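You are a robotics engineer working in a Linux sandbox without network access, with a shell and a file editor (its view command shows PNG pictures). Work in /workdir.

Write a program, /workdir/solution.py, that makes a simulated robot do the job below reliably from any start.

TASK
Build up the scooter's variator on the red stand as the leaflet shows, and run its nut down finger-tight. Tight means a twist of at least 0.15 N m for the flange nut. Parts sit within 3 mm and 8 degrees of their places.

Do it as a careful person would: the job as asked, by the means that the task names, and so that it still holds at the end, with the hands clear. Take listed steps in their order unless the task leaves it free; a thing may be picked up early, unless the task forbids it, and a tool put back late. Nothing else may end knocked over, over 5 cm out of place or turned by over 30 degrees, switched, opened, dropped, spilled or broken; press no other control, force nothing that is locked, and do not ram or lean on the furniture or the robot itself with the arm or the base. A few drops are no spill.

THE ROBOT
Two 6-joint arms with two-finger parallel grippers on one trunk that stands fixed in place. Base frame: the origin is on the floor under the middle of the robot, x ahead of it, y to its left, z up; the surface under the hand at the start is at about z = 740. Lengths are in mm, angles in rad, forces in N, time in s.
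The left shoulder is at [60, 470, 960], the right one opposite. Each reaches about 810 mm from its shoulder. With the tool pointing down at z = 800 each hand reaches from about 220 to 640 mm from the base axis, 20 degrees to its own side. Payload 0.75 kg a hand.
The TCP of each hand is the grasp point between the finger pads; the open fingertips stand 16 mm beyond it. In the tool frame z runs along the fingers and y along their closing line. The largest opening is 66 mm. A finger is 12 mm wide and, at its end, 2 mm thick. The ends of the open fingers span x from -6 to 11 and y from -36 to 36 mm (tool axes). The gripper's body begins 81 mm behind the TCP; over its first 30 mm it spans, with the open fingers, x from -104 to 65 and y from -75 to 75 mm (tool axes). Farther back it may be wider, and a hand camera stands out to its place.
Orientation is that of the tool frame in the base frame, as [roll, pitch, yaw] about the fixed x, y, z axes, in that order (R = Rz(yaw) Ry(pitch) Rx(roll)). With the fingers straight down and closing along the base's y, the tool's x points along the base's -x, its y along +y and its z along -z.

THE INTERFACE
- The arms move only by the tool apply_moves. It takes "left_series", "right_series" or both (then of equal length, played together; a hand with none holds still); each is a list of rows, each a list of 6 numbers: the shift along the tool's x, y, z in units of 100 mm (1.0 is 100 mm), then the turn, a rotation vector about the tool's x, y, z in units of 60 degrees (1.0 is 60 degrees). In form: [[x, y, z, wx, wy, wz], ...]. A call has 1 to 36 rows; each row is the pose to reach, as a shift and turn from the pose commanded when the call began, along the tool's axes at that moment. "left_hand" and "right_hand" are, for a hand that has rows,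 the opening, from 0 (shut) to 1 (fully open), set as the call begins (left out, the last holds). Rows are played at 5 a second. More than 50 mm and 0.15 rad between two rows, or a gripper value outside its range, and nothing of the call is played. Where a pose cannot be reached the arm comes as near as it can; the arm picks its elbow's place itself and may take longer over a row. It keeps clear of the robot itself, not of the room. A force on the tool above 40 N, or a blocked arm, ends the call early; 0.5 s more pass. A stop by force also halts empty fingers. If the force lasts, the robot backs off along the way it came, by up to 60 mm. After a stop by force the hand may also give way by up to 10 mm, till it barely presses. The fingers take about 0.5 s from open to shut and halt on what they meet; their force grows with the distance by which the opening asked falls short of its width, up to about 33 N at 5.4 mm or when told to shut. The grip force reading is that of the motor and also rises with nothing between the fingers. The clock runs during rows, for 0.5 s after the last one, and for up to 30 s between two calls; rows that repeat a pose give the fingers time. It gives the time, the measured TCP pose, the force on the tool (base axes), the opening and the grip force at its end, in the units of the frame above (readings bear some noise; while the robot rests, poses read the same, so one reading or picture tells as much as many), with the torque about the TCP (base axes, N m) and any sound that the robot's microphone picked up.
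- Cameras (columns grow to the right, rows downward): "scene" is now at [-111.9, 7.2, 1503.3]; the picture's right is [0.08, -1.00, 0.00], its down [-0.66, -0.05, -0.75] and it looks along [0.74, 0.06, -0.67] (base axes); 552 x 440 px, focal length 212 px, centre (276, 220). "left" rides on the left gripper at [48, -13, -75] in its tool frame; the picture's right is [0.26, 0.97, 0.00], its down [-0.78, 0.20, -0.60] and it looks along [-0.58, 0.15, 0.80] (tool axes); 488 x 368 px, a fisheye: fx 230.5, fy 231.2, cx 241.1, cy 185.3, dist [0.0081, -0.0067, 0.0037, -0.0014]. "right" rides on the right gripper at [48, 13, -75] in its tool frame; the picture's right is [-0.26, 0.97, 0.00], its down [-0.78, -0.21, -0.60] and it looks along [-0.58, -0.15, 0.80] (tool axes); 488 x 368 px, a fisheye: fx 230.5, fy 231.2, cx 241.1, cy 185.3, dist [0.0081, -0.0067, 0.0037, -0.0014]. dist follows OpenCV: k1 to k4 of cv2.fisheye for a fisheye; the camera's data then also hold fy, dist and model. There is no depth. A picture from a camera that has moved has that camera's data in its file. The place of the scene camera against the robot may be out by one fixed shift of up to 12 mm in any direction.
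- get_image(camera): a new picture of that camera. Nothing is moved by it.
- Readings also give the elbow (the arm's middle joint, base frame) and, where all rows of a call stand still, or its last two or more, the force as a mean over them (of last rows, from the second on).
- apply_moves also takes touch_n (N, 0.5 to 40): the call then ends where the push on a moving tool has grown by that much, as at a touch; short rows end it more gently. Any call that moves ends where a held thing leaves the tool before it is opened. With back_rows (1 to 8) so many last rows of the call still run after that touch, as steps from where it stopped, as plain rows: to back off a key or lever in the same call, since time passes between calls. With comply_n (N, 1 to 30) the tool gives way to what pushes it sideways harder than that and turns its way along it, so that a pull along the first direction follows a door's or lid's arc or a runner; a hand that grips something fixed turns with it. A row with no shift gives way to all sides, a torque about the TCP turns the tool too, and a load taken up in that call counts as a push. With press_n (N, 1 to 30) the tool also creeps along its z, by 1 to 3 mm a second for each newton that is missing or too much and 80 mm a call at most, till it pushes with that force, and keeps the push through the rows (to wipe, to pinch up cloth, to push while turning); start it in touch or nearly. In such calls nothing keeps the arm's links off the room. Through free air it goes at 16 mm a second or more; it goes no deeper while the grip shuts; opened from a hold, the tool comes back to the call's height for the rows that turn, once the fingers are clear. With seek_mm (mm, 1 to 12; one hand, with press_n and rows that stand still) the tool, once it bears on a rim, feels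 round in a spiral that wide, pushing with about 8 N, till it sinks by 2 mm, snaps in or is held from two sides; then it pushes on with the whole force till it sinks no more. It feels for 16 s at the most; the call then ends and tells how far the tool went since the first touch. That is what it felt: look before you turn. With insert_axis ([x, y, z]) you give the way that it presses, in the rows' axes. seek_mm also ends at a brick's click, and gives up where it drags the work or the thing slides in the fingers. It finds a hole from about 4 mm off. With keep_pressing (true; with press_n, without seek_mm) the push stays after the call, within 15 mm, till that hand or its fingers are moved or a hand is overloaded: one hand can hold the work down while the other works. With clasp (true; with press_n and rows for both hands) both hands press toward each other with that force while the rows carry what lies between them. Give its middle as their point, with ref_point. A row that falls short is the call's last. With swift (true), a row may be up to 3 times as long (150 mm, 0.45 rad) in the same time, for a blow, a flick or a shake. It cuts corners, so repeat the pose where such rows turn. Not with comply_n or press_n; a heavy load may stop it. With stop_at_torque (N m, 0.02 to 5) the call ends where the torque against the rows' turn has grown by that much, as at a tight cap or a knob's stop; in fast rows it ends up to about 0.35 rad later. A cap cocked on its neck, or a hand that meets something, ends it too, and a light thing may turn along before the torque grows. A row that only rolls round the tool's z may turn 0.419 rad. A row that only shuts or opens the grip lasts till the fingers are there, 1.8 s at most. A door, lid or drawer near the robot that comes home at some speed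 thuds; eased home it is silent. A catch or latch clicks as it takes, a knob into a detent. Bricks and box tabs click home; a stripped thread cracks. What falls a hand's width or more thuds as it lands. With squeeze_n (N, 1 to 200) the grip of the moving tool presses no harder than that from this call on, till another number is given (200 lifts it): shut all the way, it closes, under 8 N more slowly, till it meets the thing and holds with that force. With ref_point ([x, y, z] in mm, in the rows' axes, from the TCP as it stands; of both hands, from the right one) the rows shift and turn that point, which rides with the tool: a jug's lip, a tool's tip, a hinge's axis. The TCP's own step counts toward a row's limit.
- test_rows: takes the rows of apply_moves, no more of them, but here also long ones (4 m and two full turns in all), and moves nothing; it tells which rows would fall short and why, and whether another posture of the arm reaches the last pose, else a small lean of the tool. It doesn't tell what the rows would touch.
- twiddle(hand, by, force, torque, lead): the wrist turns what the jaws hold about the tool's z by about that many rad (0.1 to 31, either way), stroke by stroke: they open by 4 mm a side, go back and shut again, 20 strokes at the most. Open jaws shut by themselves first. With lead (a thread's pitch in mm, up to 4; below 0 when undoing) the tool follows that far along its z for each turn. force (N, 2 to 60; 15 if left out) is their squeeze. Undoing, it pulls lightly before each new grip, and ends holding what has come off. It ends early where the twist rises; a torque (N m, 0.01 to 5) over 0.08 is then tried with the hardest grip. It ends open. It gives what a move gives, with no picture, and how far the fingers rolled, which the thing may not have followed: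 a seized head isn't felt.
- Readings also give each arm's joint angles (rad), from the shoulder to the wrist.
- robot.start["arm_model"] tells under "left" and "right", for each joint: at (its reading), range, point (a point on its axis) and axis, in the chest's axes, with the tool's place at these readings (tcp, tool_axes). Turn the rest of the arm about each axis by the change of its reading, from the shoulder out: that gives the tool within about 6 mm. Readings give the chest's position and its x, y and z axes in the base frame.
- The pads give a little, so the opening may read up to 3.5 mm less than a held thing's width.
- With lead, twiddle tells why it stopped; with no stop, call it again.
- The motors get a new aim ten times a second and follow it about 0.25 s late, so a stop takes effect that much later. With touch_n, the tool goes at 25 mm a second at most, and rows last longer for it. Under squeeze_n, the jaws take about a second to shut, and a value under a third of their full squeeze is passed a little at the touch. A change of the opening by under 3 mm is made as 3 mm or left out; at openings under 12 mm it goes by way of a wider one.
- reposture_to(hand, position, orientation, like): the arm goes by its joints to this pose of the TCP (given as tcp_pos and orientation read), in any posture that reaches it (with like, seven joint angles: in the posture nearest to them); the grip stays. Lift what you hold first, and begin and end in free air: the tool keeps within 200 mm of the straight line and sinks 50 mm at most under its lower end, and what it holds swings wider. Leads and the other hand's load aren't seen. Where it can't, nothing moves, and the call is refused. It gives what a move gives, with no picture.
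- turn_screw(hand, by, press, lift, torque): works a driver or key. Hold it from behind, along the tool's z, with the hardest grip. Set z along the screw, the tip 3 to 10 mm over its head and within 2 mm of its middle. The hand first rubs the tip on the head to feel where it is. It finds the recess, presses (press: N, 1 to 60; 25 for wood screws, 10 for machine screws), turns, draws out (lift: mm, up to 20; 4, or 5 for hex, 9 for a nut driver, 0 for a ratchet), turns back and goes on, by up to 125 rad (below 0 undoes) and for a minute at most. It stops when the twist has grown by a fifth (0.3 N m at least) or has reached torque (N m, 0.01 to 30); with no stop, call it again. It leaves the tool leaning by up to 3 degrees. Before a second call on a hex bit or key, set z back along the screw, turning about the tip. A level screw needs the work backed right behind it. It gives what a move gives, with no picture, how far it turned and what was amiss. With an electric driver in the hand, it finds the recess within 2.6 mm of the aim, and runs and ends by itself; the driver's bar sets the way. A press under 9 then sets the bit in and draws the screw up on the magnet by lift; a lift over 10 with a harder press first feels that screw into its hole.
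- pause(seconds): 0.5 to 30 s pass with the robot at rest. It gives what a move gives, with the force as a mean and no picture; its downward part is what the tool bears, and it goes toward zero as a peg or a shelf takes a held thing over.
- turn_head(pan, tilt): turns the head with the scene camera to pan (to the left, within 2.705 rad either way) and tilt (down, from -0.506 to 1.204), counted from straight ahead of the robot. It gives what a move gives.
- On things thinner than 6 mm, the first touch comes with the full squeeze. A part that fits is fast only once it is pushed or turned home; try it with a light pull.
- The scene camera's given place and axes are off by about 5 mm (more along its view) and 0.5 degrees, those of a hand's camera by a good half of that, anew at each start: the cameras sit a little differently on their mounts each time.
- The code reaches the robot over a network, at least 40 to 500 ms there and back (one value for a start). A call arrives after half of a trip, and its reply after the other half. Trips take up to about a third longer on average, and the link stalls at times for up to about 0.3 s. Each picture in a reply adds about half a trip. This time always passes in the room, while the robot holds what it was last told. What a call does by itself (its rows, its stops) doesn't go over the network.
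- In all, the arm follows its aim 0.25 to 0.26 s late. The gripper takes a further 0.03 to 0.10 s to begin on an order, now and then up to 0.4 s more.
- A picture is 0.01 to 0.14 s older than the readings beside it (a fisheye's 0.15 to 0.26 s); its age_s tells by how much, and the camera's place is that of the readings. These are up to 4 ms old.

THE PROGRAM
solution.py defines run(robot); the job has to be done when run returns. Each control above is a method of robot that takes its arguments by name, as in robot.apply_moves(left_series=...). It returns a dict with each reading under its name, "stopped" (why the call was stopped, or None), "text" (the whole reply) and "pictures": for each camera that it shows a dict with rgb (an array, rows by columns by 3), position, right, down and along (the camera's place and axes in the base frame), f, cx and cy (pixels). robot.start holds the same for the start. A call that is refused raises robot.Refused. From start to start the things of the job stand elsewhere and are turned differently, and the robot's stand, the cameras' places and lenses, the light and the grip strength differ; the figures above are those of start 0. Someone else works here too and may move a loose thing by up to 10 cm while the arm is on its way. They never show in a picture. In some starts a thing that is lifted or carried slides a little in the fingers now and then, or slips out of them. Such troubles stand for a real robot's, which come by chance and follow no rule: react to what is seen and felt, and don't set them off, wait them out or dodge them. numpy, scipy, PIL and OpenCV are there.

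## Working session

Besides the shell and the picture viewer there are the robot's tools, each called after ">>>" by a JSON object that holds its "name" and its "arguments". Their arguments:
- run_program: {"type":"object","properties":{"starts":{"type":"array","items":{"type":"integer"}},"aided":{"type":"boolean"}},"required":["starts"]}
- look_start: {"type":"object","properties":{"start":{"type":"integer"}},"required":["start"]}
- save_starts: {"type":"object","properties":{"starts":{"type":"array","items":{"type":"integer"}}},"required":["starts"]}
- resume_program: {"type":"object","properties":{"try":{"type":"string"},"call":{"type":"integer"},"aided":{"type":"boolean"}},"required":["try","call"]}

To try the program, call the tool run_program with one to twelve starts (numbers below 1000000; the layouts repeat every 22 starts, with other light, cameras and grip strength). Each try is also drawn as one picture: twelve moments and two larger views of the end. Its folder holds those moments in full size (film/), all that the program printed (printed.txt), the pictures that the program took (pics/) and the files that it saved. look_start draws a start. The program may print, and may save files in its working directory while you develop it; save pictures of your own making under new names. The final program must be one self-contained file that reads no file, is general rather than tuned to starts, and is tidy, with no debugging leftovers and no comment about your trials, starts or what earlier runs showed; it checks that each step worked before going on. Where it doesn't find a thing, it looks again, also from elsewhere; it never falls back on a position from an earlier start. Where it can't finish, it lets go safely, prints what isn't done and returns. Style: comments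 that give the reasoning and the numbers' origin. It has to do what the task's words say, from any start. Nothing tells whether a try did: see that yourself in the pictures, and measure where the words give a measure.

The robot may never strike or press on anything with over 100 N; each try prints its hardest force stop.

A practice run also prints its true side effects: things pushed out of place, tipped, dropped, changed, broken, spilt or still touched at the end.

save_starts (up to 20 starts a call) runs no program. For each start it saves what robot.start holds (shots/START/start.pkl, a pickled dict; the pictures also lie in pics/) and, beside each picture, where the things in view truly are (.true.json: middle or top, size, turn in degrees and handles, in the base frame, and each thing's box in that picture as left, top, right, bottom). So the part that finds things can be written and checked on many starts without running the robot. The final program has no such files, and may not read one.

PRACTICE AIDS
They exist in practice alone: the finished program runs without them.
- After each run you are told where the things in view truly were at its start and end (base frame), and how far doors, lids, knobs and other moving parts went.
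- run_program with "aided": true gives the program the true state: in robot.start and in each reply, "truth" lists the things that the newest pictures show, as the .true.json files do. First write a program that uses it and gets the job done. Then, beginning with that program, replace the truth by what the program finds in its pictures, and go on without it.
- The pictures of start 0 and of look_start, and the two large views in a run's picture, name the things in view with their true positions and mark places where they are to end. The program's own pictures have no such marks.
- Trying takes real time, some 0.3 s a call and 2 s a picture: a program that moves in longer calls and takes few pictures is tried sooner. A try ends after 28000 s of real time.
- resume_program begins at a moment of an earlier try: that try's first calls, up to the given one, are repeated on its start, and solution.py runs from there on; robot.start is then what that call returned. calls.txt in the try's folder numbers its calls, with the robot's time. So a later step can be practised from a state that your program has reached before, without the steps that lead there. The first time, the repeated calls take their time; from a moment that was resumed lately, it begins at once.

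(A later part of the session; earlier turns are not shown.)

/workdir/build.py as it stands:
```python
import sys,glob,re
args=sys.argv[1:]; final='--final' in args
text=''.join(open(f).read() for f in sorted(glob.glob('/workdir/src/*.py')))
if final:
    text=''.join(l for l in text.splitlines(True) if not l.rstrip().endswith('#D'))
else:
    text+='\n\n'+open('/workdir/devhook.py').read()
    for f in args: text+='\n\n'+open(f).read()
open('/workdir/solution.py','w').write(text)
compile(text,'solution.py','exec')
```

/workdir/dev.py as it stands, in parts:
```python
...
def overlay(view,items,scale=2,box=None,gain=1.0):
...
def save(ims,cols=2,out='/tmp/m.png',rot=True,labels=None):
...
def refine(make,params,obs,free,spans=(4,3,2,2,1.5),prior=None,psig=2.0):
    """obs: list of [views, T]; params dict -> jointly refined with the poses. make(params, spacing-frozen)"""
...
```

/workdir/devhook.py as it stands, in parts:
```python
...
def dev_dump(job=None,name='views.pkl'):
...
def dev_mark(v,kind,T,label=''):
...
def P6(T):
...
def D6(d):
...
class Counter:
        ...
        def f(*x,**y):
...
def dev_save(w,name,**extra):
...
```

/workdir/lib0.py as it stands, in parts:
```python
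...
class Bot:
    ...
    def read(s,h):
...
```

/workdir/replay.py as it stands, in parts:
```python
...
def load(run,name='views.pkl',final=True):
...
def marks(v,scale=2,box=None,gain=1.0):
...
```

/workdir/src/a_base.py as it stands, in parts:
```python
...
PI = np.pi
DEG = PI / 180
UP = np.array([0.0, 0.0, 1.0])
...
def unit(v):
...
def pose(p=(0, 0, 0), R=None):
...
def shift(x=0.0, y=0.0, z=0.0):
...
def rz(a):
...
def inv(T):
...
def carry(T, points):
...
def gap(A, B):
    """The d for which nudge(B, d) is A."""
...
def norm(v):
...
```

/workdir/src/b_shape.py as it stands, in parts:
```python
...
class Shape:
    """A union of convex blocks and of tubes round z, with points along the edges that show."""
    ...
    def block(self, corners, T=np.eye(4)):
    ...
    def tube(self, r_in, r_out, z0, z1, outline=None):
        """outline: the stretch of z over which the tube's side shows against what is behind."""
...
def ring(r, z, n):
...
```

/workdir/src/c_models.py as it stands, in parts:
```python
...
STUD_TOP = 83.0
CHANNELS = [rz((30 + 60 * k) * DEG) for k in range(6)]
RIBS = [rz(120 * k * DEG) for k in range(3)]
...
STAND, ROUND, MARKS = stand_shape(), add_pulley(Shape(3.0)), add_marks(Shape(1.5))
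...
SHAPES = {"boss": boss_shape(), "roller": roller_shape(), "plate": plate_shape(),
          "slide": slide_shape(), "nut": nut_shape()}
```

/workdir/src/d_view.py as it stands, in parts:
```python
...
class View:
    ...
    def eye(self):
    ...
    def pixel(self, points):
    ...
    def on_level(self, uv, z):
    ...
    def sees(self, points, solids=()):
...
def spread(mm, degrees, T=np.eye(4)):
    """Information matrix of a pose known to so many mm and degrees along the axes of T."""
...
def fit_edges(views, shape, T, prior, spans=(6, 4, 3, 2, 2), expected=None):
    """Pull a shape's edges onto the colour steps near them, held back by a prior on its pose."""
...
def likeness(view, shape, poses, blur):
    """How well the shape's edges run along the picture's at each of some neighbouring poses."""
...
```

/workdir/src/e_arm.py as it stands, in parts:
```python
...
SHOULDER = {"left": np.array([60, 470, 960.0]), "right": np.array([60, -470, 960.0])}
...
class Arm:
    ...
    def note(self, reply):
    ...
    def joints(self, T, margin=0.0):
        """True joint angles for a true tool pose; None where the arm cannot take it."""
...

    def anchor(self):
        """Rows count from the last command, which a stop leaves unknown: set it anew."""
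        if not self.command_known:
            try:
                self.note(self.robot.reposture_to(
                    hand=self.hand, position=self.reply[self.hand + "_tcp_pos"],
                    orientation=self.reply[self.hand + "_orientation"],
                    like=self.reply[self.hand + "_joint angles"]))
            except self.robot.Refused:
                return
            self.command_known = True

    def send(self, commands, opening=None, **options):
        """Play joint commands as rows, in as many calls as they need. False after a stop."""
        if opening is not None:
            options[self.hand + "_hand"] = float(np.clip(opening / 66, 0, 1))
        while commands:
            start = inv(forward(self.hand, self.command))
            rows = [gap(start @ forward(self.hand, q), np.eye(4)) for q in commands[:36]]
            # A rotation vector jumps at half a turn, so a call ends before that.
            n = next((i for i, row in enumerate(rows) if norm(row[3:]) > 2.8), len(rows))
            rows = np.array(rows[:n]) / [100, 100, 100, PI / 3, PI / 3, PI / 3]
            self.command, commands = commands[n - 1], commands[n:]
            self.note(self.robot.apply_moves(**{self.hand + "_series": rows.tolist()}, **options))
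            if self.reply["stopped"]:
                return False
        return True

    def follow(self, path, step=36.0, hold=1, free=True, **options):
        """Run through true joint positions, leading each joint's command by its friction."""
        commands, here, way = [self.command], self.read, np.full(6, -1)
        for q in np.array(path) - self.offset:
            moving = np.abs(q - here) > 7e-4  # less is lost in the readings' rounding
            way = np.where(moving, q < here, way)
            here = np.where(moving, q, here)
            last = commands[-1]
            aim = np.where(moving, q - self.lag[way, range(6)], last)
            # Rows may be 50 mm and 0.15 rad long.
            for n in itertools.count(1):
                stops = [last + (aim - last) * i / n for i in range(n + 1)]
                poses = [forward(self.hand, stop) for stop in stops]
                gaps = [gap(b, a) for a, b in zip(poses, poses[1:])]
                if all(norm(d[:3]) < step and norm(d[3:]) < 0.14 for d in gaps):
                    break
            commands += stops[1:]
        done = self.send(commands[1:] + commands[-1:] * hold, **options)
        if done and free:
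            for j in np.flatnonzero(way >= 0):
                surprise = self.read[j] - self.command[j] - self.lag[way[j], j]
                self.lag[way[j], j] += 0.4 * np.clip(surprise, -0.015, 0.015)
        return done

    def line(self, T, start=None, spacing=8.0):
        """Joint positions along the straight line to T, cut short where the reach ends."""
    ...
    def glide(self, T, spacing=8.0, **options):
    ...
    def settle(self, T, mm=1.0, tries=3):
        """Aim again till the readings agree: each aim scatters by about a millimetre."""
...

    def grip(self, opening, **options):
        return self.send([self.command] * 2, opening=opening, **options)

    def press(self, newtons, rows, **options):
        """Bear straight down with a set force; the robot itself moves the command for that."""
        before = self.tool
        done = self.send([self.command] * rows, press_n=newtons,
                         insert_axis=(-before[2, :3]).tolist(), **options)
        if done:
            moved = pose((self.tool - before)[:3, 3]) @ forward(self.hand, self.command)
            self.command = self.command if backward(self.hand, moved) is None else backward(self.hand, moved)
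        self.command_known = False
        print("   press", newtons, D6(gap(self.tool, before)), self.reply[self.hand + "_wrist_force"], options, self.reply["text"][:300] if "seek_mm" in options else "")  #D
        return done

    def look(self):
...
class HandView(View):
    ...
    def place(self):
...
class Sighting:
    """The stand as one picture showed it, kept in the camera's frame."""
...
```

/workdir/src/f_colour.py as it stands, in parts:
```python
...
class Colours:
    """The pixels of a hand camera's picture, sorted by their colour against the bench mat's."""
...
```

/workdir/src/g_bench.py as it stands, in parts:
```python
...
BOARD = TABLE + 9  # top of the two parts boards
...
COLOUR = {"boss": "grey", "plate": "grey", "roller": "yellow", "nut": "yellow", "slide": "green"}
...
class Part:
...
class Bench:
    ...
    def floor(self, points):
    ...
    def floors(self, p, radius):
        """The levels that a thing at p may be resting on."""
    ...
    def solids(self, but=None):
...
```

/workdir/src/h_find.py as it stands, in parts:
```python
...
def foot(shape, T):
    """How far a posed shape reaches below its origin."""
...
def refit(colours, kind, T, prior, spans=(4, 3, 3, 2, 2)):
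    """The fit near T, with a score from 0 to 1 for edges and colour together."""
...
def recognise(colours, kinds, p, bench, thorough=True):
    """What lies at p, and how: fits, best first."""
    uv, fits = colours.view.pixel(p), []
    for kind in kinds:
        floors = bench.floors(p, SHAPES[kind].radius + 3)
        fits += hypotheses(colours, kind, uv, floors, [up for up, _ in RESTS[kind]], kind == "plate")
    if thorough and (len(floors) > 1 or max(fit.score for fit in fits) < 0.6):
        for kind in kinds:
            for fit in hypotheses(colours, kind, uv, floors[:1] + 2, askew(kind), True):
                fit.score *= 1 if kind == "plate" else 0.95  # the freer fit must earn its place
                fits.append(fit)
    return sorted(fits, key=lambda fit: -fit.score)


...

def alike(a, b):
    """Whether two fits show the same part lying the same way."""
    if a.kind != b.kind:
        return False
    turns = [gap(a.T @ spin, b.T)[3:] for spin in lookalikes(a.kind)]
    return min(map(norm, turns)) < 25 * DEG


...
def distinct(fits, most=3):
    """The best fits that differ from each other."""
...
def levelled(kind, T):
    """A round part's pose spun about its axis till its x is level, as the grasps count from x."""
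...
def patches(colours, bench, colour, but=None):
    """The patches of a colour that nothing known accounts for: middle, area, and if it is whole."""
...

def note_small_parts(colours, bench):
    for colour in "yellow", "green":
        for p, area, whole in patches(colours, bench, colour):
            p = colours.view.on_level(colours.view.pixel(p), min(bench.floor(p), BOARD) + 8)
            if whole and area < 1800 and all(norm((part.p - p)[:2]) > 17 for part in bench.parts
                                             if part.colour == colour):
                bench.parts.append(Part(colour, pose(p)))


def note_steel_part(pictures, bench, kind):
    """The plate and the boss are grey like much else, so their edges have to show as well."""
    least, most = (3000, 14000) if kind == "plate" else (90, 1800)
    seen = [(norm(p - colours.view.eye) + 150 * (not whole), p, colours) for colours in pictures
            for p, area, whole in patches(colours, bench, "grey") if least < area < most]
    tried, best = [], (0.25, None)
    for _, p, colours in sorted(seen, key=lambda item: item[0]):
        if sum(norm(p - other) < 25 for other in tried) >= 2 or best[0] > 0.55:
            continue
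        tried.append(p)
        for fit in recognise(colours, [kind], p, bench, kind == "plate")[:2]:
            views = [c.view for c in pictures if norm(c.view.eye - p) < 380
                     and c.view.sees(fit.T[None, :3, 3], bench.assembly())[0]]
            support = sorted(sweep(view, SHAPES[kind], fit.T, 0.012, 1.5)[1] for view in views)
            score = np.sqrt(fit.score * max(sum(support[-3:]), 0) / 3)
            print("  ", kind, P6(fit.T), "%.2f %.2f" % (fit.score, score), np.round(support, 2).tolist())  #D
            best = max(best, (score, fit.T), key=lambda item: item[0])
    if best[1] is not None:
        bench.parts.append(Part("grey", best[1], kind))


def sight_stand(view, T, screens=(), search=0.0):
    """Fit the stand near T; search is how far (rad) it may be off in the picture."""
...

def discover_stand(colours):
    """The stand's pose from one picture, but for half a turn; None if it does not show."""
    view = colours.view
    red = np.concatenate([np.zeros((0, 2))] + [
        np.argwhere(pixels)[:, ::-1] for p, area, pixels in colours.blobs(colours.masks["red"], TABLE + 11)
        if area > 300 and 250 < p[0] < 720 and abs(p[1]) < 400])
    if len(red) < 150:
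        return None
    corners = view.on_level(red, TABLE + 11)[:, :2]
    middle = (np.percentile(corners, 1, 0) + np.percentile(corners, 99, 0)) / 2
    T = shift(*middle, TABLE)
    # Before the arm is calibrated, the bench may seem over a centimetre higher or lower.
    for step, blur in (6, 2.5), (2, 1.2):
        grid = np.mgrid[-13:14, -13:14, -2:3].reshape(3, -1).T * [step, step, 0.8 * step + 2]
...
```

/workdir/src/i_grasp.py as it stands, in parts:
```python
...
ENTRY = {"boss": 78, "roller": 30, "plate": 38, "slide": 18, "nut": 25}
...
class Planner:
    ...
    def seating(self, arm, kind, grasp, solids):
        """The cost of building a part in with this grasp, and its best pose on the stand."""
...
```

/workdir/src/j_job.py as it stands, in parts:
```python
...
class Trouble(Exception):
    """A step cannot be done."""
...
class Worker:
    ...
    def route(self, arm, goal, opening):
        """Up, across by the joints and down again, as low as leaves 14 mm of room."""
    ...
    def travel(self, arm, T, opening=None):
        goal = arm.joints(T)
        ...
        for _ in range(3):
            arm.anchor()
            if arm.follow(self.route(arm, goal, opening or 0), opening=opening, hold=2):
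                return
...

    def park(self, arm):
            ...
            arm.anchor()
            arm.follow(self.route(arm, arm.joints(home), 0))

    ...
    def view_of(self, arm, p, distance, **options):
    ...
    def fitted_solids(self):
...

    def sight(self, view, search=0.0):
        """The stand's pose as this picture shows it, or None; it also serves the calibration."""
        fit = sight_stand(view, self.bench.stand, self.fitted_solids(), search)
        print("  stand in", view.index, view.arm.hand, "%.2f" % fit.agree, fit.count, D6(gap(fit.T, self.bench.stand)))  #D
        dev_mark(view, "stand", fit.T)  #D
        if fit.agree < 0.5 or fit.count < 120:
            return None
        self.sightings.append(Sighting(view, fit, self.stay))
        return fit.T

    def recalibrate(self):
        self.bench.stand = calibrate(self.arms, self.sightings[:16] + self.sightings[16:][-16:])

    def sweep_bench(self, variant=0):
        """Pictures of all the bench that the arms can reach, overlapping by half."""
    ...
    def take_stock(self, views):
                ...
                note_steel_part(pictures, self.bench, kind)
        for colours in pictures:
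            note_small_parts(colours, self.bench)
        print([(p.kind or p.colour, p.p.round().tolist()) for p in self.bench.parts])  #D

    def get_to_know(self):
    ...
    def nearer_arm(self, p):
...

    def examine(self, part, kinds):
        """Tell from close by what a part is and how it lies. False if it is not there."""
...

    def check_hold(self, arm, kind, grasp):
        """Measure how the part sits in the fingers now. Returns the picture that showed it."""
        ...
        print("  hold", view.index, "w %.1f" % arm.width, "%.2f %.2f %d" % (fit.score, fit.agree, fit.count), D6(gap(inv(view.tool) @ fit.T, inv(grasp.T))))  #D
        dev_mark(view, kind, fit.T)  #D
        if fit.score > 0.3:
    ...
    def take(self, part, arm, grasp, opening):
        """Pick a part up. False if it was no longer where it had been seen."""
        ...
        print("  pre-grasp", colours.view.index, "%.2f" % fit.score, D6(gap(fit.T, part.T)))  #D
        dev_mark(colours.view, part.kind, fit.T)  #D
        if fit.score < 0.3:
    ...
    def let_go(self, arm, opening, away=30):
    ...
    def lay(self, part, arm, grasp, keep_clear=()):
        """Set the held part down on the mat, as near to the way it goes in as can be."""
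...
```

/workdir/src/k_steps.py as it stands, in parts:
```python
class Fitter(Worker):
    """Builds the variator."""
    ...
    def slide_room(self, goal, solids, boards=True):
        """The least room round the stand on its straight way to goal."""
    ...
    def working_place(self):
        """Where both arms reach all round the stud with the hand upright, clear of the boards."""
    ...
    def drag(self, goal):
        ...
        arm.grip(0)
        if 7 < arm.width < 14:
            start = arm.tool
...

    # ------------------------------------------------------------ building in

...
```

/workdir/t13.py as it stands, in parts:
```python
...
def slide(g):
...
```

View /tmp/m.png

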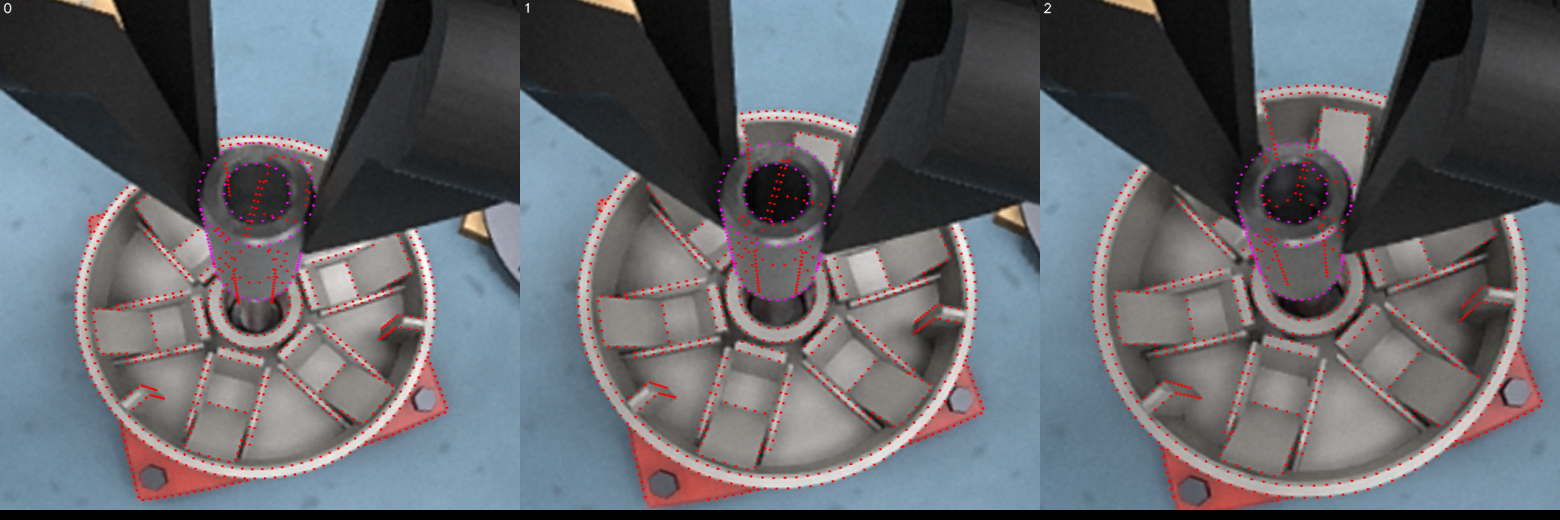

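```bash
cd /workdir && python3 - <<'EOF'
s=open('src/e_arm.py').read()
old=s[s.index("    def anchor(self):"):s.index("    def send(self")]
new='''    def anchor(self):
        """Rows count from the last command, which a stop or a press leaves unknown: set it anew."""
        if not self.command_known:
            self.command = self.read
            try:
                self.note(self.robot.reposture_to(
                    hand=self.hand, position=self.reply[self.hand + "_tcp_pos"],
                    orientation=self.reply[self.hand + "_orientation"],
                    like=self.reply[self.hand + "_joint angles"]))
            except self.robot.Refused:
                return
            self.command_known = True

'''
s=s.replace(old,new)
old=s[s.index("        if done:\n            moved = pose((self.tool - before)"):s.index("        print(\"   press\"")]
s=s.replace(old,"        self.command_known = False\n")
s=s.replace('''        """Run through true joint positions, leading each joint's command by its friction."""
''','''        """Run through true joint positions, leading each joint's command by its friction."""
        self.anchor()
''')
s=s.replace('''    def grip(self, opening, **options):
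''','''    def grip(self, opening, **options):
        self.anchor()
''')
open('src/e_arm.py','w').write(s)

s=open('src/h_find.py').read()
s=s.replace('''    """Whether two fits show the same part lying the same way."""
    if a.kind != b.kind:
''','''    """Whether two fits show the same part lying the same way in the same place."""
    if a.kind != b.kind or norm((a.T - b.T)[:3, 3]) > 5:
''')
s=s.replace('''def alike(a, b):''','''def cross_check(pictures, fit):
    """A fit made good in several pictures at once, which also tells its height."""
    joint = fit_edges([colours.view for colours in pictures], SHAPES[fit.kind], fit.T,
                      spread(3, (4, 4, 8)), (5, 4, 3, 3, 2))
    # From one picture to the next the camera's pose errs by about 0.7 mm.
    joint.kind, joint.score = fit.kind, np.mean([
        refit(colours, fit.kind, joint.T, spread(0.7, 1.5), (3, 2, 2)).score for colours in pictures])
    return joint


def alike(a, b):''')
s=s.replace('''                fit.score *= 1 if kind == "plate" else 0.95  # the freer fit must earn its place
''','''                fit.score *= 1 if kind == "plate" else 0.92  # the freer fit must earn its place
''')
old=s[s.index("def note_small_parts("):s.index("def note_steel_part(")]
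new='''def note_small_parts(pictures, bench):
    """List the yellow and green things, each where its nearest picture shows it."""
    for colour in "yellow", "green":
        seen = [(norm(p - colours.view.eye), p, colours.view) for colours in pictures
                for p, area, whole in patches(colours, bench, colour) if whole and area < 1800]
        for distance, p, view in sorted(seen, key=lambda item: item[0]):
            if all(norm(np.cross(part.p - view.eye, unit(p - view.eye))) > 11 + 0.02 * distance
                   for part in bench.parts if part.colour == colour):
                p = view.on_level(view.pixel(p), min(bench.floor(p), BOARD) + 8)
                bench.parts.append(Part(colour, pose(p)))


def forget_missing(colours, bench):
    """Strike off the yellow and green things that a close picture ought to show, and does not."""
    view = colours.view
    for part in list(bench.parts):
        points = part.p + np.r_[ring(4, 0, 6), ring(9, 0, 12)]
        if part.colour != "grey" and norm(part.p - view.eye) < 230 \\
                and view.sees(points, bench.solids(part)).all():
            u, v = view.pixel(points).round().astype(int).T
            if colours.open[v, u].all() and not colours.masks[part.colour][v, u].any():
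                bench.parts.remove(part)


'''
s=s.replace(old,new)
old=s[s.index("def discover_stand(colours):"):]
open('src/h_find.py','w').write(s)

s=open('src/j_job.py').read()
s=s.replace('''        for colours in pictures:
            note_small_parts(colours, self.bench)
''','''        note_small_parts(pictures, self.bench)
        for colours in pictures:
            forget_missing(colours, self.bench)
''')
s=s.replace("            arm.anchor()\n            if arm.follow(self.route","            if arm.follow(self.route")
s=s.replace("            arm.anchor()\n            arm.follow(self.route(arm, arm.joints(home), 0))","            arm.follow(self.route(arm, arm.joints(home), 0))")
old=s[s.index("    def examine(self"):s.index("    def check_hold(")]
new='''    def examine(self, part):
        """Tell from close by what a part is and how it lies. False if it is not there."""
        kinds = [part.kind] if part.colour == "grey" else [k for k in COLOUR if COLOUR[k] == part.colour]
        arm, size, pictures, fits = self.nearer_arm(part.p), SHAPES[kinds[0]].radius, [], []
        for swing in 0, 65, -65:
            view = self.view_of(arm, part.p, 125 + size, swing=swing)
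            if view is None:
                continue
            colours = Colours(view)
            near = [view.on_level(view.pixel(p), part.p[2])
                    for p, _, _ in patches(colours, self.bench, part.colour, part)]
            spot = min(near + [part.p + (size + 14) * UP], key=lambda p: norm(p - part.p))
            if spot[2] < part.p[2] + 1:
                pictures.append(colours)
                fits += distinct(recognise(colours, kinds, spot, self.bench), 4)
            elif not pictures:
                break
            if len(pictures) > 1:
                fits = [cross_check(pictures, fit) for fit in fits]
            fits = distinct(fits, 4)
            print("  examine", view.index, [(f.kind, "%.2f" % f.score, P6(f.T)) for f in fits[:3]])  #D
            dev_mark(view, fits[0].kind, fits[0].T, "%.2f" % fits[0].score)  #D
            lead = fits[0].score - max([fit.score for fit in fits[1:]] + [0])
            # Steel mirrors, and near a board's edge the height is open: both need two pictures.
            plain = part.colour != "grey" and len(self.bench.floors(part.p, size + 3)) == 1
            if (fits[0].score > 0.45 and lead > 0.04 if len(pictures) > 1 else
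                    fits[0].score > 0.6 and lead > 0.1 and plain):
                break
        found = bool(fits) and fits[0].score > 0.25
        if found:
            part.kind, part.T = fits[0].kind, levelled(fits[0].kind, fits[0].T)
        else:
            self.bench.parts.remove(part)
        for colours in pictures:
            forget_missing(colours, self.bench)
        if view is not None:
            note_small_parts([Colours(view)], self.bench)
        return found and part in self.bench.parts

'''
s=s.replace(old,new)
s=s.replace('''        dev_mark(view, kind, fit.T)  #D''','''        dev_mark(view, kind, fit.T, "hold %.2f" % fit.score)  #D''')
s=s.replace('''        dev_mark(colours.view, part.kind, fit.T)  #D''','''        dev_mark(colours.view, part.kind, fit.T, "pre %.2f" % fit.score)  #D''')
old=s[s.index("    def sight(self"):s.index("    def recalibrate(")]
new='''    def sight(self, view, search=0.0):
        """The stand's pose as this picture shows it, or None; it also serves the calibration."""
        fit = sight_stand(view, self.bench.stand, self.fitted_solids(), search)
        if search > 4 * DEG:  # from far off, the first fit may stop short
            fit = sight_stand(view, fit.T, self.fitted_solids(), 2 * DEG)
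        print("  stand in", view.index, view.arm.hand, "%.2f" % fit.agree, fit.count, D6(gap(fit.T, self.bench.stand)))  #D
        dev_mark(view, "stand", fit.T)  #D
        if fit.agree < 0.55 or fit.count < 120:
            return None
        self.sightings.append(Sighting(view, fit, self.stay))
        return fit.T

'''
s=s.replace(old,new)
s+='''
    def candidates(self, kind):
        found = [part for part in self.bench.parts
                 if part.kind == kind or part.kind is None and part.colour == COLOUR[kind]]
        return sorted(found, key=lambda part: (part.failures, -part.laid, part.kind is None, part.p[0]))

    def fetch(self, kind):
        """Get a part into a hand, held so that it can be built in. Returns arm and grasp."""
        surveys = 0
        for _ in range(24):
            if not self.candidates(kind):
                surveys += 1
                if surveys > 3:
                    raise Trouble(f"no {kind} was found")
                self.take_stock(self.sweep_bench(surveys))
                continue
            part = self.candidates(kind)[0]
            if not self.examine(part) or part.kind != kind:
                continue
            plan = self.planner.plan(part)
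            try:
                if plan and self.take(part, *plan[:3]):
                    arm, grasp, _, direct = plan
                    if direct and self.planner.seating(arm, kind, grasp, self.bench.solids())[0] < np.inf:
                        return arm, grasp
                    self.lay(part, arm, grasp)
                else:
                    part.failures += 1
            except Lost as loss:
                print(loss)
        raise Trouble(f"the {kind} could not be picked up")
'''
open('src/j_job.py','w').write(s)

s=open('src/k_steps.py').read()
old=s[s.index("        if 7 < arm.width < 14:"):s.index("    # ------------------------------------------------------------ building in")]
new='''        start, way = arm.tool, np.r_[goal - seen[:2, 3], 0]
        # The stand takes some 13 N to slide. The arm gives under that, most of all round its
        # shoulder, so the aim runs ahead by a lead that is corrected after each leg.
        outward = unit((start[:3, 3] - SHOULDER[arm.hand]) * [1, 1, 0])
        lead, last = 22 * unit(way) - 14 * (unit(way) @ outward) * outward + 2 * UP, start
        for gone in [*np.arange(15, norm(way) - 10, 35), norm(way)]:
            if not 7 < arm.width < 14:
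                break
            aim = pose(gone * unit(way) + lead) @ start
            arm.follow(arm.line(aim, last, spacing=6), free=False)
            behind = (gone * unit(way) - (arm.tool - start)[:3, 3]) * [1, 1, 0]
            print("  drag behind", behind, arm.reply[arm.hand + "_wrist_force"], D6(gap(arm.tool, start)))  #D
            if arm.reply["stopped"] or norm(behind) > 22:  # something is in the way
                break
            lead, last = lead + 0.7 * behind, aim
        arm.command_known = False  # anchoring the command anew takes the strain off the arm
        self.bench.stand = pose((arm.tool - start)[:3, 3] * [1, 1, 0]) @ self.bench.stand
        self.let_go(arm, 30, 60)

    def relocate_stand(self):
        """Find the stand again after it has moved."""
        self.stay += 1
        for distance in 175, 260, 330:
            for arm in sorted(self.arms, key=lambda arm: norm((arm.tool - self.bench.stand)[:3, 3])):
                view = self.view_of(arm, carry(self.bench.stand, 45 * UP), distance, off=8)
                if view is None:
                    continue
                if self.sight(view, 10 * DEG) is None:
                    fit = discover_stand(Colours(view))
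                    if fit is None or fit.agree < 0.4:
                        continue
                    turns = [fit.T @ rz(k * PI / 3) for k in range(6)]
                    self.bench.stand = max(turns, key=lambda T: likeness(view, MARKS, [T], 0.8)[0]
                                           - 0.15 * norm(gap(T, self.bench.stand)[3:]))
                    if self.sight(view, 2 * DEG) is None:
                        continue
                return self.recalibrate()
        raise Trouble("the red stand was lost from sight")

    def bring_stand_near(self):
        """No hand reaches down upright over the stand where it is put, so slide it nearer."""
        for _ in range(8):
            goal = self.working_place()
            if norm(goal - self.bench.stand[:2, 3]) < 11:
                return
            blocking = [part for part in self.bench.parts if part.failures < 3
                        and self.slide_room(goal, [part.solid], False) < 10]
            print("goal", goal, "blocking", [(p.kind, p.p.round()) for p in blocking])  #D
            for part in blocking:
                part.failures += 1
                if part in self.bench.parts and self.examine(part):
                    plan = self.planner.plan(part, False, [goal])
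                    if plan and self.take(part, *plan[:3]):
                        self.lay(part, *plan[:2], [goal])
                        part.failures = 0
            if not blocking:
                self.drag(goal)
                self.relocate_stand()
        raise Trouble("the stand could not be brought within reach")

'''
s=s.replace(old,new)
s+='''
    def approach(self, arm, kind, grasp):
        """Carry a part over its seat. Returns the seat, and the tool's pose with the part in it."""
        seat = self.planner.seating(arm, kind, grasp, self.bench.solids())[1]
        self.travel(arm, shift(z=ENTRY[kind]) @ self.bench.stand @ seat @ grasp.T)
        return seat, self.aim(arm, kind, grasp, seat)

    def height(self, arm, T):
        return (arm.tool - T)[2, 3]

    def thread_on(self, arm, kind, grasp, seat, T):
        """Get a part's bore onto the stud. Returns the tool's pose with the part in its seat."""
        top = STUD_TOP + foot(SHAPES[kind], seat) - seat[2, 3]
        for _ in range(6):
            arm.settle(shift(z=top + 4) @ T, 0.6, 4)
            print("  over stud", D6(gap(arm.tool, T)))  #D
            arm.glide(shift(z=top - 8) @ T, spacing=2.5, free=False)
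            print("  on stud", D6(gap(arm.tool, T)), "top %.1f" % top, arm.reply[arm.hand + "_wrist_force"])  #D
            if self.height(arm, T) < top - 4:
                return T
            arm.glide(shift(z=top + 7) @ T)
            T = self.aim(arm, kind, grasp, seat)
        raise Trouble(f"the {kind} does not go onto the stud")

    def leave(self, arm, kind, grasp, seat, play):
        """Let go of a part in its seat and draw back. Returns a picture of it."""
        arm.grip(grasp.width + play)
        arm.held = None
        arm.glide(shift(z=45) @ arm.tool @ shift(z=-10), free=False)
        arm.grip(66)
        view = arm.look()
        stand = self.sight(view, 1.5 * DEG)
        fit = refit(Colours(view), kind, stand @ seat, spread(2.5, 5), (5, 4, 3, 3, 2, 2))
        dev_mark(view, kind, fit.T, "seat %.2f" % fit.score)  #D
        print("  seated", kind, view.index, "%.2f %.2f" % (fit.score, fit.agree), P6(inv(stand) @ fit.T), D6(gap(inv(seat) @ inv(stand) @ fit.T, np.eye(4))))  #D
        self.bench.fitted.append((kind, seat))

    def fit_boss(self):
        arm, grasp = self.fetch("boss")
        seat, T = self.approach(arm, "boss", grasp)
        T = self.thread_on(arm, "boss", grasp, seat, T)
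        tips = carry(inv(self.bench.stand) @ T, (3, 0, 16))[2]
        arm.glide(shift(z=max(44 - tips, 3)) @ T, spacing=5, free=False)
        print("  down", D6(gap(arm.tool, T)), arm.reply[arm.hand + "_wrist_force"])  #D
        self.leave(arm, "boss", grasp, seat, 8)

    def fit_roller(self):
        arm, grasp = self.fetch("roller")
        seat, T = self.approach(arm, "roller", grasp)
        arm.glide(shift(z=11) @ T, spacing=5)
        arm.settle(shift(z=11) @ T, 1.0)
        arm.glide(shift(z=3) @ T, spacing=3)
        print("  down", D6(gap(arm.tool, T)), arm.reply[arm.hand + "_wrist_force"])  #D
        self.leave(arm, "roller", grasp, seat, 5)

    def fit_plate(self):
        arm, grasp = self.fetch("plate")
        seat, T = self.approach(arm, "plate", grasp)
        T = self.thread_on(arm, "plate", grasp, seat, T)
        for height in 10, 1.5:
            arm.glide(shift(z=height) @ T, spacing=4, free=False)
            print("  down", D6(gap(arm.tool, T)), arm.reply[arm.hand + "_wrist_force"])  #D
            T = self.aim(arm, "plate", grasp, seat)
        arm.glide(T, free=False)
        print("  down", D6(gap(arm.tool, T)), arm.reply[arm.hand + "_wrist_force"])  #D
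        self.leave(arm, "plate", grasp, seat, 8)
'''
open('src/k_steps.py','w').write(s)
EOF
cat > exp/e5.py <<'EOF'
def run(robot):
    import traceback
    w=Fitter(Counter(robot))
    try:
        w.get_to_know(); print('stand',P6(w.bench.stand)); dev_save(w,'survey')
        w.bring_stand_near(); print('stand',P6(w.bench.stand)); dev_save(w,'dragged')
        w.fit_boss(); dev_save(w,'boss')
        for k in range(6): w.fit_roller(); dev_save(w,'roller%d'%k)
        w.fit_plate(); dev_save(w,'plate')
    except Exception: traceback.print_exc()
    dev_dump()
EOF
python3 build.py exp/e5.py
```

```text
(no output)
```

>>> {"name": "run_program", "arguments": {"starts": [22,45]}}

```text
start 22: the program ran to its end; ended at 439 s after 226 calls; force stops 0; side effects: var plate is still touched; picture: runs/014_start22/film.png
truly, at the start (base frame, mm): variator pulley middle [459.0, 47.0, 781.0], turned 33.0 degrees; steel boss middle [611.0, 372.0, 768.0], turned 84.0 degrees; ramp plate middle [465.0, -132.0, 761.0], turned 72.0 degrees; roller weight middle [667.0, 304.0, 750.0], turned -38.0 degrees; roller weight middle [647.0, -162.0, 759.0], turned -118.0 degrees; roller weight middle [572.0, 357.0, 759.0], turned 140.0 degrees; roller weight middle [485.0, -241.0, 759.0], turned 159.0 degrees; roller weight middle [547.0, 168.0, 759.0], turned -88.0 degrees; roller weight middle [563.0, -128.0, 759.0], turned 19.0 degrees; slide piece middle [439.0, 194.0, 758.0], turned 127.0 degrees; slide piece middle [546.0, 206.0, 758.0], turned -161.0 degrees; slide piece middle [481.0, 294.0, 758.0], turned 1.0 degrees; flange nut middle [412.0, -284.0, 746.0], turned 170.0 degrees; parts board middle [540.0, -185.0, 748.0], turned -90.0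 degrees; parts board middle [540.0, 265.0, 748.0], turned -90.0 degrees; leaflet middle [778.0, 73.0, 873.0], turned -90.0 degrees
truly, at the end (base frame, mm): variator pulley middle [344.0, -12.0, 781.0], turned 40.0 degrees; steel boss middle [344.0, -12.0, 773.0], turned 40.0 degrees; ramp plate middle [343.0, -12.0, 827.0], turned 160.0 degrees; roller weight middle [364.0, -38.0, 781.0], turned 129.0 degrees; roller weight middle [376.0, -6.0, 781.0], turned 9.0 degrees; roller weight middle [356.0, 21.0, 781.0], turned 70.0 degrees; roller weight middle [310.0, -17.0, 781.0], turned 8.0 degrees; roller weight middle [321.0, 15.0, 781.0], turned -50.0 degrees; roller weight middle [331.0, -43.0, 781.0], turned 70.0 degrees; slide piece middle [439.0, 194.0, 758.0], turned 127.0 degrees; slide piece middle [546.0, 206.0, 758.0], turned -162.0 degrees; slide piece middle [481.0, 294.0, 758.0], turned 1.0 degrees; flange nut middle [412.0, -284.0, 746.0], turned 170.0 degrees; parts board middle [540.0, -185.0, 748.0], turned -90.0 degrees; duster middle [509.0, 507.0, 759.0], its own corners [[434.0, 565.0, 769.0], [487.0, 512.0, 741.0], [467.0, 449.0, 741.0], [581.0, 580.0, 741.0]], 28% lying open; parts board middle [540.0, 265.0, 748.0], turned -90.0 degrees
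4.8 | z 0.53 0.85 -0.06 yaw 151.5] (-1.8 3.6 0.9 | 3.6 1.1 -0.0)
CHECKPOINT roller4 call 187
  examine 49 [('roller', '0.67', '[664.0 308.1 750.3 | z -0.62 -0.78 0.02 yaw 106.4]'), ('roller', '0.46', '[664.6 308.4 749.6 | z 0.81 -0.50 0.32 yaw 141.8]'), ('roller', '0.46', '[665.4 308.0 749.4 | z 0.22 -0.36 0.91 yaw 119.8]')]
  examine 50 [('roller', '0.70', '[665.5 308.2 749.4 | z -0.59 -0.80 -0.00 yaw 155.5]'), ('roller', '0.43', '[665.2 308.0 749.7 | z 0.20 -0.36 0.91 yaw 119.5]'), ('roller', '0.36', '[664.0 308.6 750.1 | z 0.79 -0.52 0.32 yaw 141.0]')]
plan roller cost 110 ('left', 15, 'lean 20', 27, True)
  pre-grasp 51 0.63 (-0.2 -2.0 0.2 | -0.4 0.3 -1.9)
  at grasp (-0.1 0.3 -0.4 | -0.1 -0.2 0.0)
  hold 52 w 13.8 0.75 0.80 44 (-0.6 0.2 -0.8 | 0.2 -0.5 -0.2)
  hold 53 w 13.8 0.78 0.84 44 (-0.1 -0.2 -0.0 | 1.1 -0.0 0.1)
  stand in 53 left 0.94 431 (-0.6 -0.2 0.8 | 0.0 -0.1 0.0)
  down (-0.2 -1.0 4.7 | -0.2 -0.1 0.2) [2.4, -3.6, 3.6]
  stand in 54 left 0.93 532 (-0.1 -0.1 1.1 | -0.0 -0.2 0.0)
  seated roller 54 0.54 0.61 [-0.7 -30.9 43.3 | z 1.00 0.01 0.02 yaw 89.8] (-0.2 2.6 -0.7 | -1.5 -0.1 0.0)
CHECKPOINT roller5 call 211
  examine 55 [('plate', '0.82', '[464.9 -128.9 768.2 | z -0.16 0.00 0.99 yaw -49.0]'), ('plate', '0.45', '[468.4 -127.6 761.4 | z -0.23 0.00 0.97 yaw -109.5]'), ('plate', '0.42', '[470.0 -126.0 755.4 | z -0.17 0.04 0.98 yaw -48.5]')]
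  examine 56 [('plate', '0.54', '[464.9 -128.9 768.2 | z -0.17 0.00 0.99 yaw -49.0]'), ('plate', '0.50', '[467.3 -130.2 762.4 | z -0.15 -0.04 0.99 yaw 72.0]'), ('plate', '0.43', '[467.3 -132.8 768.1 | z -0.16 -0.00 0.99 yaw 11.6]')]
plan plate cost 5 ('right', 27.8, 'lean 10', 39.8, True)
  pre-grasp 57 0.80 (1.1 2.4 -2.3 | 0.4 -0.1 0.1)
  at grasp (-0.3 -0.7 -0.4 | -0.0 -0.0 0.0)
  hold 58 w 29.0 0.73 0.74 318 (-0.1 0.5 1.4 | 0.1 -0.2 -0.4)
  hold 59 w 29.0 0.71 0.74 319 (0.1 -0.2 0.1 | -0.3 -0.3 -0.1)
  stand in 59 right 0.90 82 (-1.4 -0.8 -0.9 | -0.2 0.1 -0.0)
Traceback (most recent call last):
  File "solution.py", line 2008, in run
    w.fit_plate(); dev_save(w,'plate')
    ~~~~~~~~~~~^^
  File "solution.py", line 1940, in fit_plate
    seat, T = self.approach(arm, "plate", grasp)
              ~~~~~~~~~~~~~^^^^^^^^^^^^^^^^^^^^^
  File "solution.py", line 1888, in approach
    return seat, self.aim(arm, kind, grasp, seat)
                 ~~~~~~~~^^^^^^^^^^^^^^^^^^^^^^^^
  File "solution.py", line 1881, in aim
    raise Trouble("the stand does not show")
<run_path>.Trouble: the stand does not show

start 45: the program ran to its end; ended at 524 s after 300 calls; force stops 0; side effects: var plate is still touched; picture: runs/014_start45/film.png
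truly, at the start (base frame, mm): variator pulley middle [532.0, 47.0, 781.0], turned -90.0 degrees; steel boss middle [578.0, 135.0, 751.0], turned 4.0 degrees; ramp plate middle [495.0, -105.0, 763.0], turned 79.0 degrees; roller weight middle [509.0, 236.0, 759.0], turned -96.0 degrees; roller weight middle [503.0, -209.0, 759.0], turned 24.0 degrees; roller weight middle [568.0, 310.0, 759.0], turned -170.0 degrees; roller weight middle [417.0, 356.0, 747.0], turned -37.0 degrees; slide piece middle [521.0, 324.0, 758.0], turned 120.0 degrees; slide piece middle [567.0, 227.0, 758.0], turned -44.0 degrees; flange nut middle [589.0, -271.0, 755.0], turned 166.0 degrees; parts board middle [540.0, 265.0, 748.0], turned -90.0 degrees
truly, at the end (base frame, mm): variator pulley middle [338.0, 12.0, 781.0], turned -76.0 degrees; steel boss middle [337.0, 12.0, 773.0], turned -101.0 degrees; ramp plate middle [336.0, 13.0, 829.0], turned 164.0 degrees; roller weight middle [314.0, 37.0, 781.0], turned -45.0 degrees; roller weight middle [329.0, -20.0, 781.0], turned 74.0 degrees; roller weight middle [304.0, 4.0, 781.0], turned -165.0 degrees; roller weight middle [347.0, 44.0, 781.0], turned 74.0 degrees; slide piece middle [521.0, 326.0, 758.0], turned 120.0 degrees; slide piece middle [566.0, 229.0, 758.0], turned -44.0 degrees; slide piece middle [527.0, 393.0, 746.0], turned -144.0 degrees; parts board middle [525.0, -170.0, 748.0], turned -95.0 degrees; duster middle [509.0, 507.0, 759.0], its own corners [[434.0, 565.0, 769.0], [487.0, 512.0, 741.0], [467.0, 449.0, 741.0], [581.0, 580.0, 741.0]], 28% lying open; parts board middle [539.0, 267.0, 748.0], turned -90.0 degrees
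 -0.4)
  hold 67 w 18.7 0.58 0.70 84 (-0.1 0.1 -0.1 | -0.1 0.2 0.3)
   press 2 (0.2 -0.5 -5.0 | 0.0 0.0 0.1) [-0.4, 0.9, 7.0] {} 
  laid [335.6 -269.7 750.0 | z -0.87 -0.50 -0.01 yaw -60.1] foot 740.0 lean 15
  examine 68 [('roller', '0.65', '[333.8 -267.7 750.6 | z -0.87 -0.49 -0.01 yaw -140.7]'), ('roller', '0.26', '[334.9 -267.3 750.2 | z 0.79 -0.62 -0.01 yaw 13.8]'), ('roller', '0.23', '[335.9 -266.3 748.1 | z 0.01 -0.01 1.00 yaw -0.2]')]
plan roller cost 18 ('right', 15, 'lean 1', 27, True)
  pre-grasp 69 0.79 (0.8 2.1 -0.8 | 0.9 -1.7 -1.1)
  at grasp (0.5 -0.5 0.3 | -0.2 0.1 0.6)
  hold 70 w 14.1 0.66 0.72 53 (1.2 -0.1 1.0 | -0.8 0.5 0.2)
  hold 71 w 14.1 0.64 0.73 56 (0.5 0.0 -0.9 | 1.7 0.0 -0.5)
  stand in 71 right 0.88 466 (-0.2 0.8 0.3 | 0.1 -0.1 -0.0)
  down (-1.2 -0.9 2.6 | -0.2 0.1 -0.4) [-10.4, -15.2, 4.6]
right arm stopped: stopped in row 3 (right hand): the held thing left the tool; the commanded pose is now the measured one
  stand in 72 right 0.81 495 (-0.5 0.8 0.3 | 0.2 -0.1 -0.0)
  seated roller 72 0.55 0.62 [-0.1 30.3 45.0 | z -1.00 0.02 -0.01 yaw -91.2] (1.7 4.0 0.1 | 0.4 -1.2 -0.0)
CHECKPOINT roller5 call 286
  examine 73 [('plate', '0.79', '[491.6 -111.6 769.2 | z 0.00 -0.00 1.00 yaw 78.4]'), ('plate', '0.41', '[496.3 -109.6 758.4 | z -0.07 -0.03 1.00 yaw 77.4]'), ('plate', '0.38', '[496.0 -109.2 758.8 | z -0.08 -0.01 1.00 yaw 19.4]')]
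  examine 74 [('plate', '0.63', '[494.4 -111.3 767.3 | z 0.03 -0.00 1.00 yaw 78.7]'), ('plate', '0.42', '[494.4 -109.8 763.2 | z -0.05 0.01 1.00 yaw 18.6]'), ('plate', '0.23', '[495.2 -109.3 760.6 | z -0.07 -0.02 1.00 yaw 48.3]')]
plan plate cost 6 ('right', 27.8, 'lean 2', 39.8, True)
  pre-grasp 75 0.79 (-2.7 1.3 0.4 | -0.2 -1.7 -0.3)
  at grasp (-0.4 0.2 -0.8 | -0.2 -0.3 -0.1)
  hold 76 w 29.4 0.71 0.73 330 (-0.0 0.3 0.9 | 0.3 -0.6 0.1)
  hold 77 w 29.4 0.70 0.74 330 (0.0 -0.0 -0.1 | -0.1 -0.0 -0.0)
  stand in 77 right 0.94 95 (0.5 1.5 -0.1 | -0.3 -0.2 -0.1)
Traceback (most recent call last):
  File "solution.py", line 2008, in run
    w.fit_plate(); dev_save(w,'plate')
    ~~~~~~~~~~~^^
  File "solution.py", line 1940, in fit_plate
    seat, T = self.approach(arm, "plate", grasp)
              ~~~~~~~~~~~~~^^^^^^^^^^^^^^^^^^^^^
  File "solution.py", line 1888, in approach
    return seat, self.aim(arm, kind, grasp, seat)
                 ~~~~~~~~^^^^^^^^^^^^^^^^^^^^^^^^
  File "solution.py", line 1881, in aim
    raise Trouble("the stand does not show")
<run_path>.Trouble: the stand does not show
```

```bash
cd /workdir && cat > t25.py <<'EOF'
exec(open('/workdir/replay.py').read())
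def make(p):
    s = Shape(2.5); zt=p['zt']; R=p['R']; nw=p['nw']; nr=p['nr']
    s.tube(6.5, p['rh2'], -6.5, 6.0, outline=(zt+2.5, 4.5)); s.tube(6.5, nr, -6.5, zt)
    for r, z,n in (p['rh'], 6.5,36), (p['rb'], 6.5,18):
        pts=ring(r,z,n); s.points=np.r_[s.points,pts]; s.tangents=np.r_[s.tangents,unit(np.cross(UP,pts))]
    a0=np.arcsin(nw/R); a = np.linspace(a0, 120*DEG-a0, 41)
    arc = np.c_[R * np.cos(a), R * np.sin(a), np.full(len(a), zt)]
    for T in RIBS:
        s.line(*arc, T=T)
        s.line((54.5, -nw, zt), (nr, -nw, zt), (nr, nw, zt), (54.5, nw, zt), T=T)
        sector = np.r_[arc[::5], [(20, nw, zt), (-3.7, 21, zt)]]
        s.block(np.r_[sector, sector - 3 * UP], T)
    for T in CHANNELS:
        s.line(*[(x, y, p['zp']) for x, y in ((p['p0'], p['pw']), (p['p1'], p['pw']), (p['p1'], -p['pw']), (p['p0'], -p['pw']),(p['p0'], p['pw']))], T=T)
    return s
P=dict(zt=-3.5,R=55.6,nw=7.5,nr=42.6,rh=14.3,rh2=15.0,rb=7.1,zp=-2.6,p0=21.4,p1=51.6,pw=7.1)
obs=[];pri=[];VV=[]
for run,idx,z in ('014_start45',(73,74,75),763.0),('014_start22',(55,56,57),761.3):
    arms,V=load(run)
    for k in idx:
        v=V[k]; T=v.T@v.marks[0][1]
        if run.endswith('22') and k==56: pass
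        T=pose(v.on_level(v.pixel(T[:3,3]),z),T[:3,:3])
        obs.append([[v],T]); pri.append(spread((5,5,0.5),3)); VV.append(v)
    for k in idx[-1]+1,idx[-1]+2:
        v=V[k]; v.held=None; v.place(); T=v.T@v.marks[0][1]; T=pose(v.eye+(T[:3,3]-v.eye)*1.03,T[:3,:3]); obs.append([[v],T]); pri.append(spread(5,3)); VV.append(v)
P=refine(make,P,obs,list(P),prior=pri)
for o in obs: print(P6(o[1]), P6(inv(o[0][0].tool)@o[1]))
S=make(P)
save([overlay(o[0][0],[(S,o[1])],2,(o[0][0].pixel(o[1][:3,3]),170)) for o in (obs[1],obs[2],obs[4],obs[9])],cols=2)
EOF
python3 t25.py
```

```text
zt=-3.54(0.12), R=56.08(0.09), nw=7.59(0.04), nr=43.13(0.09), rh=14.95(0.05), rh2=14.34(0.13), rb=7.30(0.05), zp=-2.89(0.11), p0=21.44(0.06), p1=52.06(0.09), pw=7.08(0.02) agree 0.76
[494.1 -110.4 763.0 | z 0.00 0.00 1.00 yaw 78.4] [12.9 -6.0 97.6 | z -0.17 -0.00 -0.98 yaw 141.8]
[494.1 -109.0 762.6 | z -0.00 0.00 1.00 yaw 78.4] [16.5 2.8 96.7 | z -0.17 0.00 -0.99 yaw -152.5]
[493.2 -110.8 762.9 | z 0.00 0.00 1.00 yaw 78.4] [5.1 0.1 48.7 | z 0.03 0.00 -1.00 yaw 90.6]
[489.3 -112.6 783.3 | z 0.00 0.02 1.00 yaw 78.4] [1.4 -0.2 20.0 | z 0.01 0.01 -1.00 yaw 90.1]
[335.8 10.3 829.9 | z 0.00 0.01 1.00 yaw 163.9] [1.4 -0.2 20.0 | z 0.01 0.01 -1.00 yaw 90.1]
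[467.6 -127.5 761.7 | z -0.16 0.00 0.99 yaw -49.0] [-0.0 -3.1 107.3 | z -0.05 0.11 -0.99 yaw -91.7]
[465.0 -127.1 761.4 | z -0.16 0.01 0.99 yaw -48.9] [3.3 -2.7 105.7 | z -0.22 0.15 -0.96 yaw -26.7]
[468.6 -127.2 761.4 | z -0.16 -0.01 0.99 yaw -48.9] [0.9 2.3 52.5 | z 0.00 -0.01 -1.00 yaw -135.0]
[466.5 -128.7 782.9 | z -0.16 0.01 0.99 yaw -48.4] [1.4 -0.1 20.0 | z 0.00 0.00 -1.00 yaw -135.4]
[343.1 -9.9 826.5 | z 0.00 0.01 1.00 yaw 40.0] [1.4 -0.2 20.0 | z 0.01 -0.00 -1.00 yaw -135.4]
```

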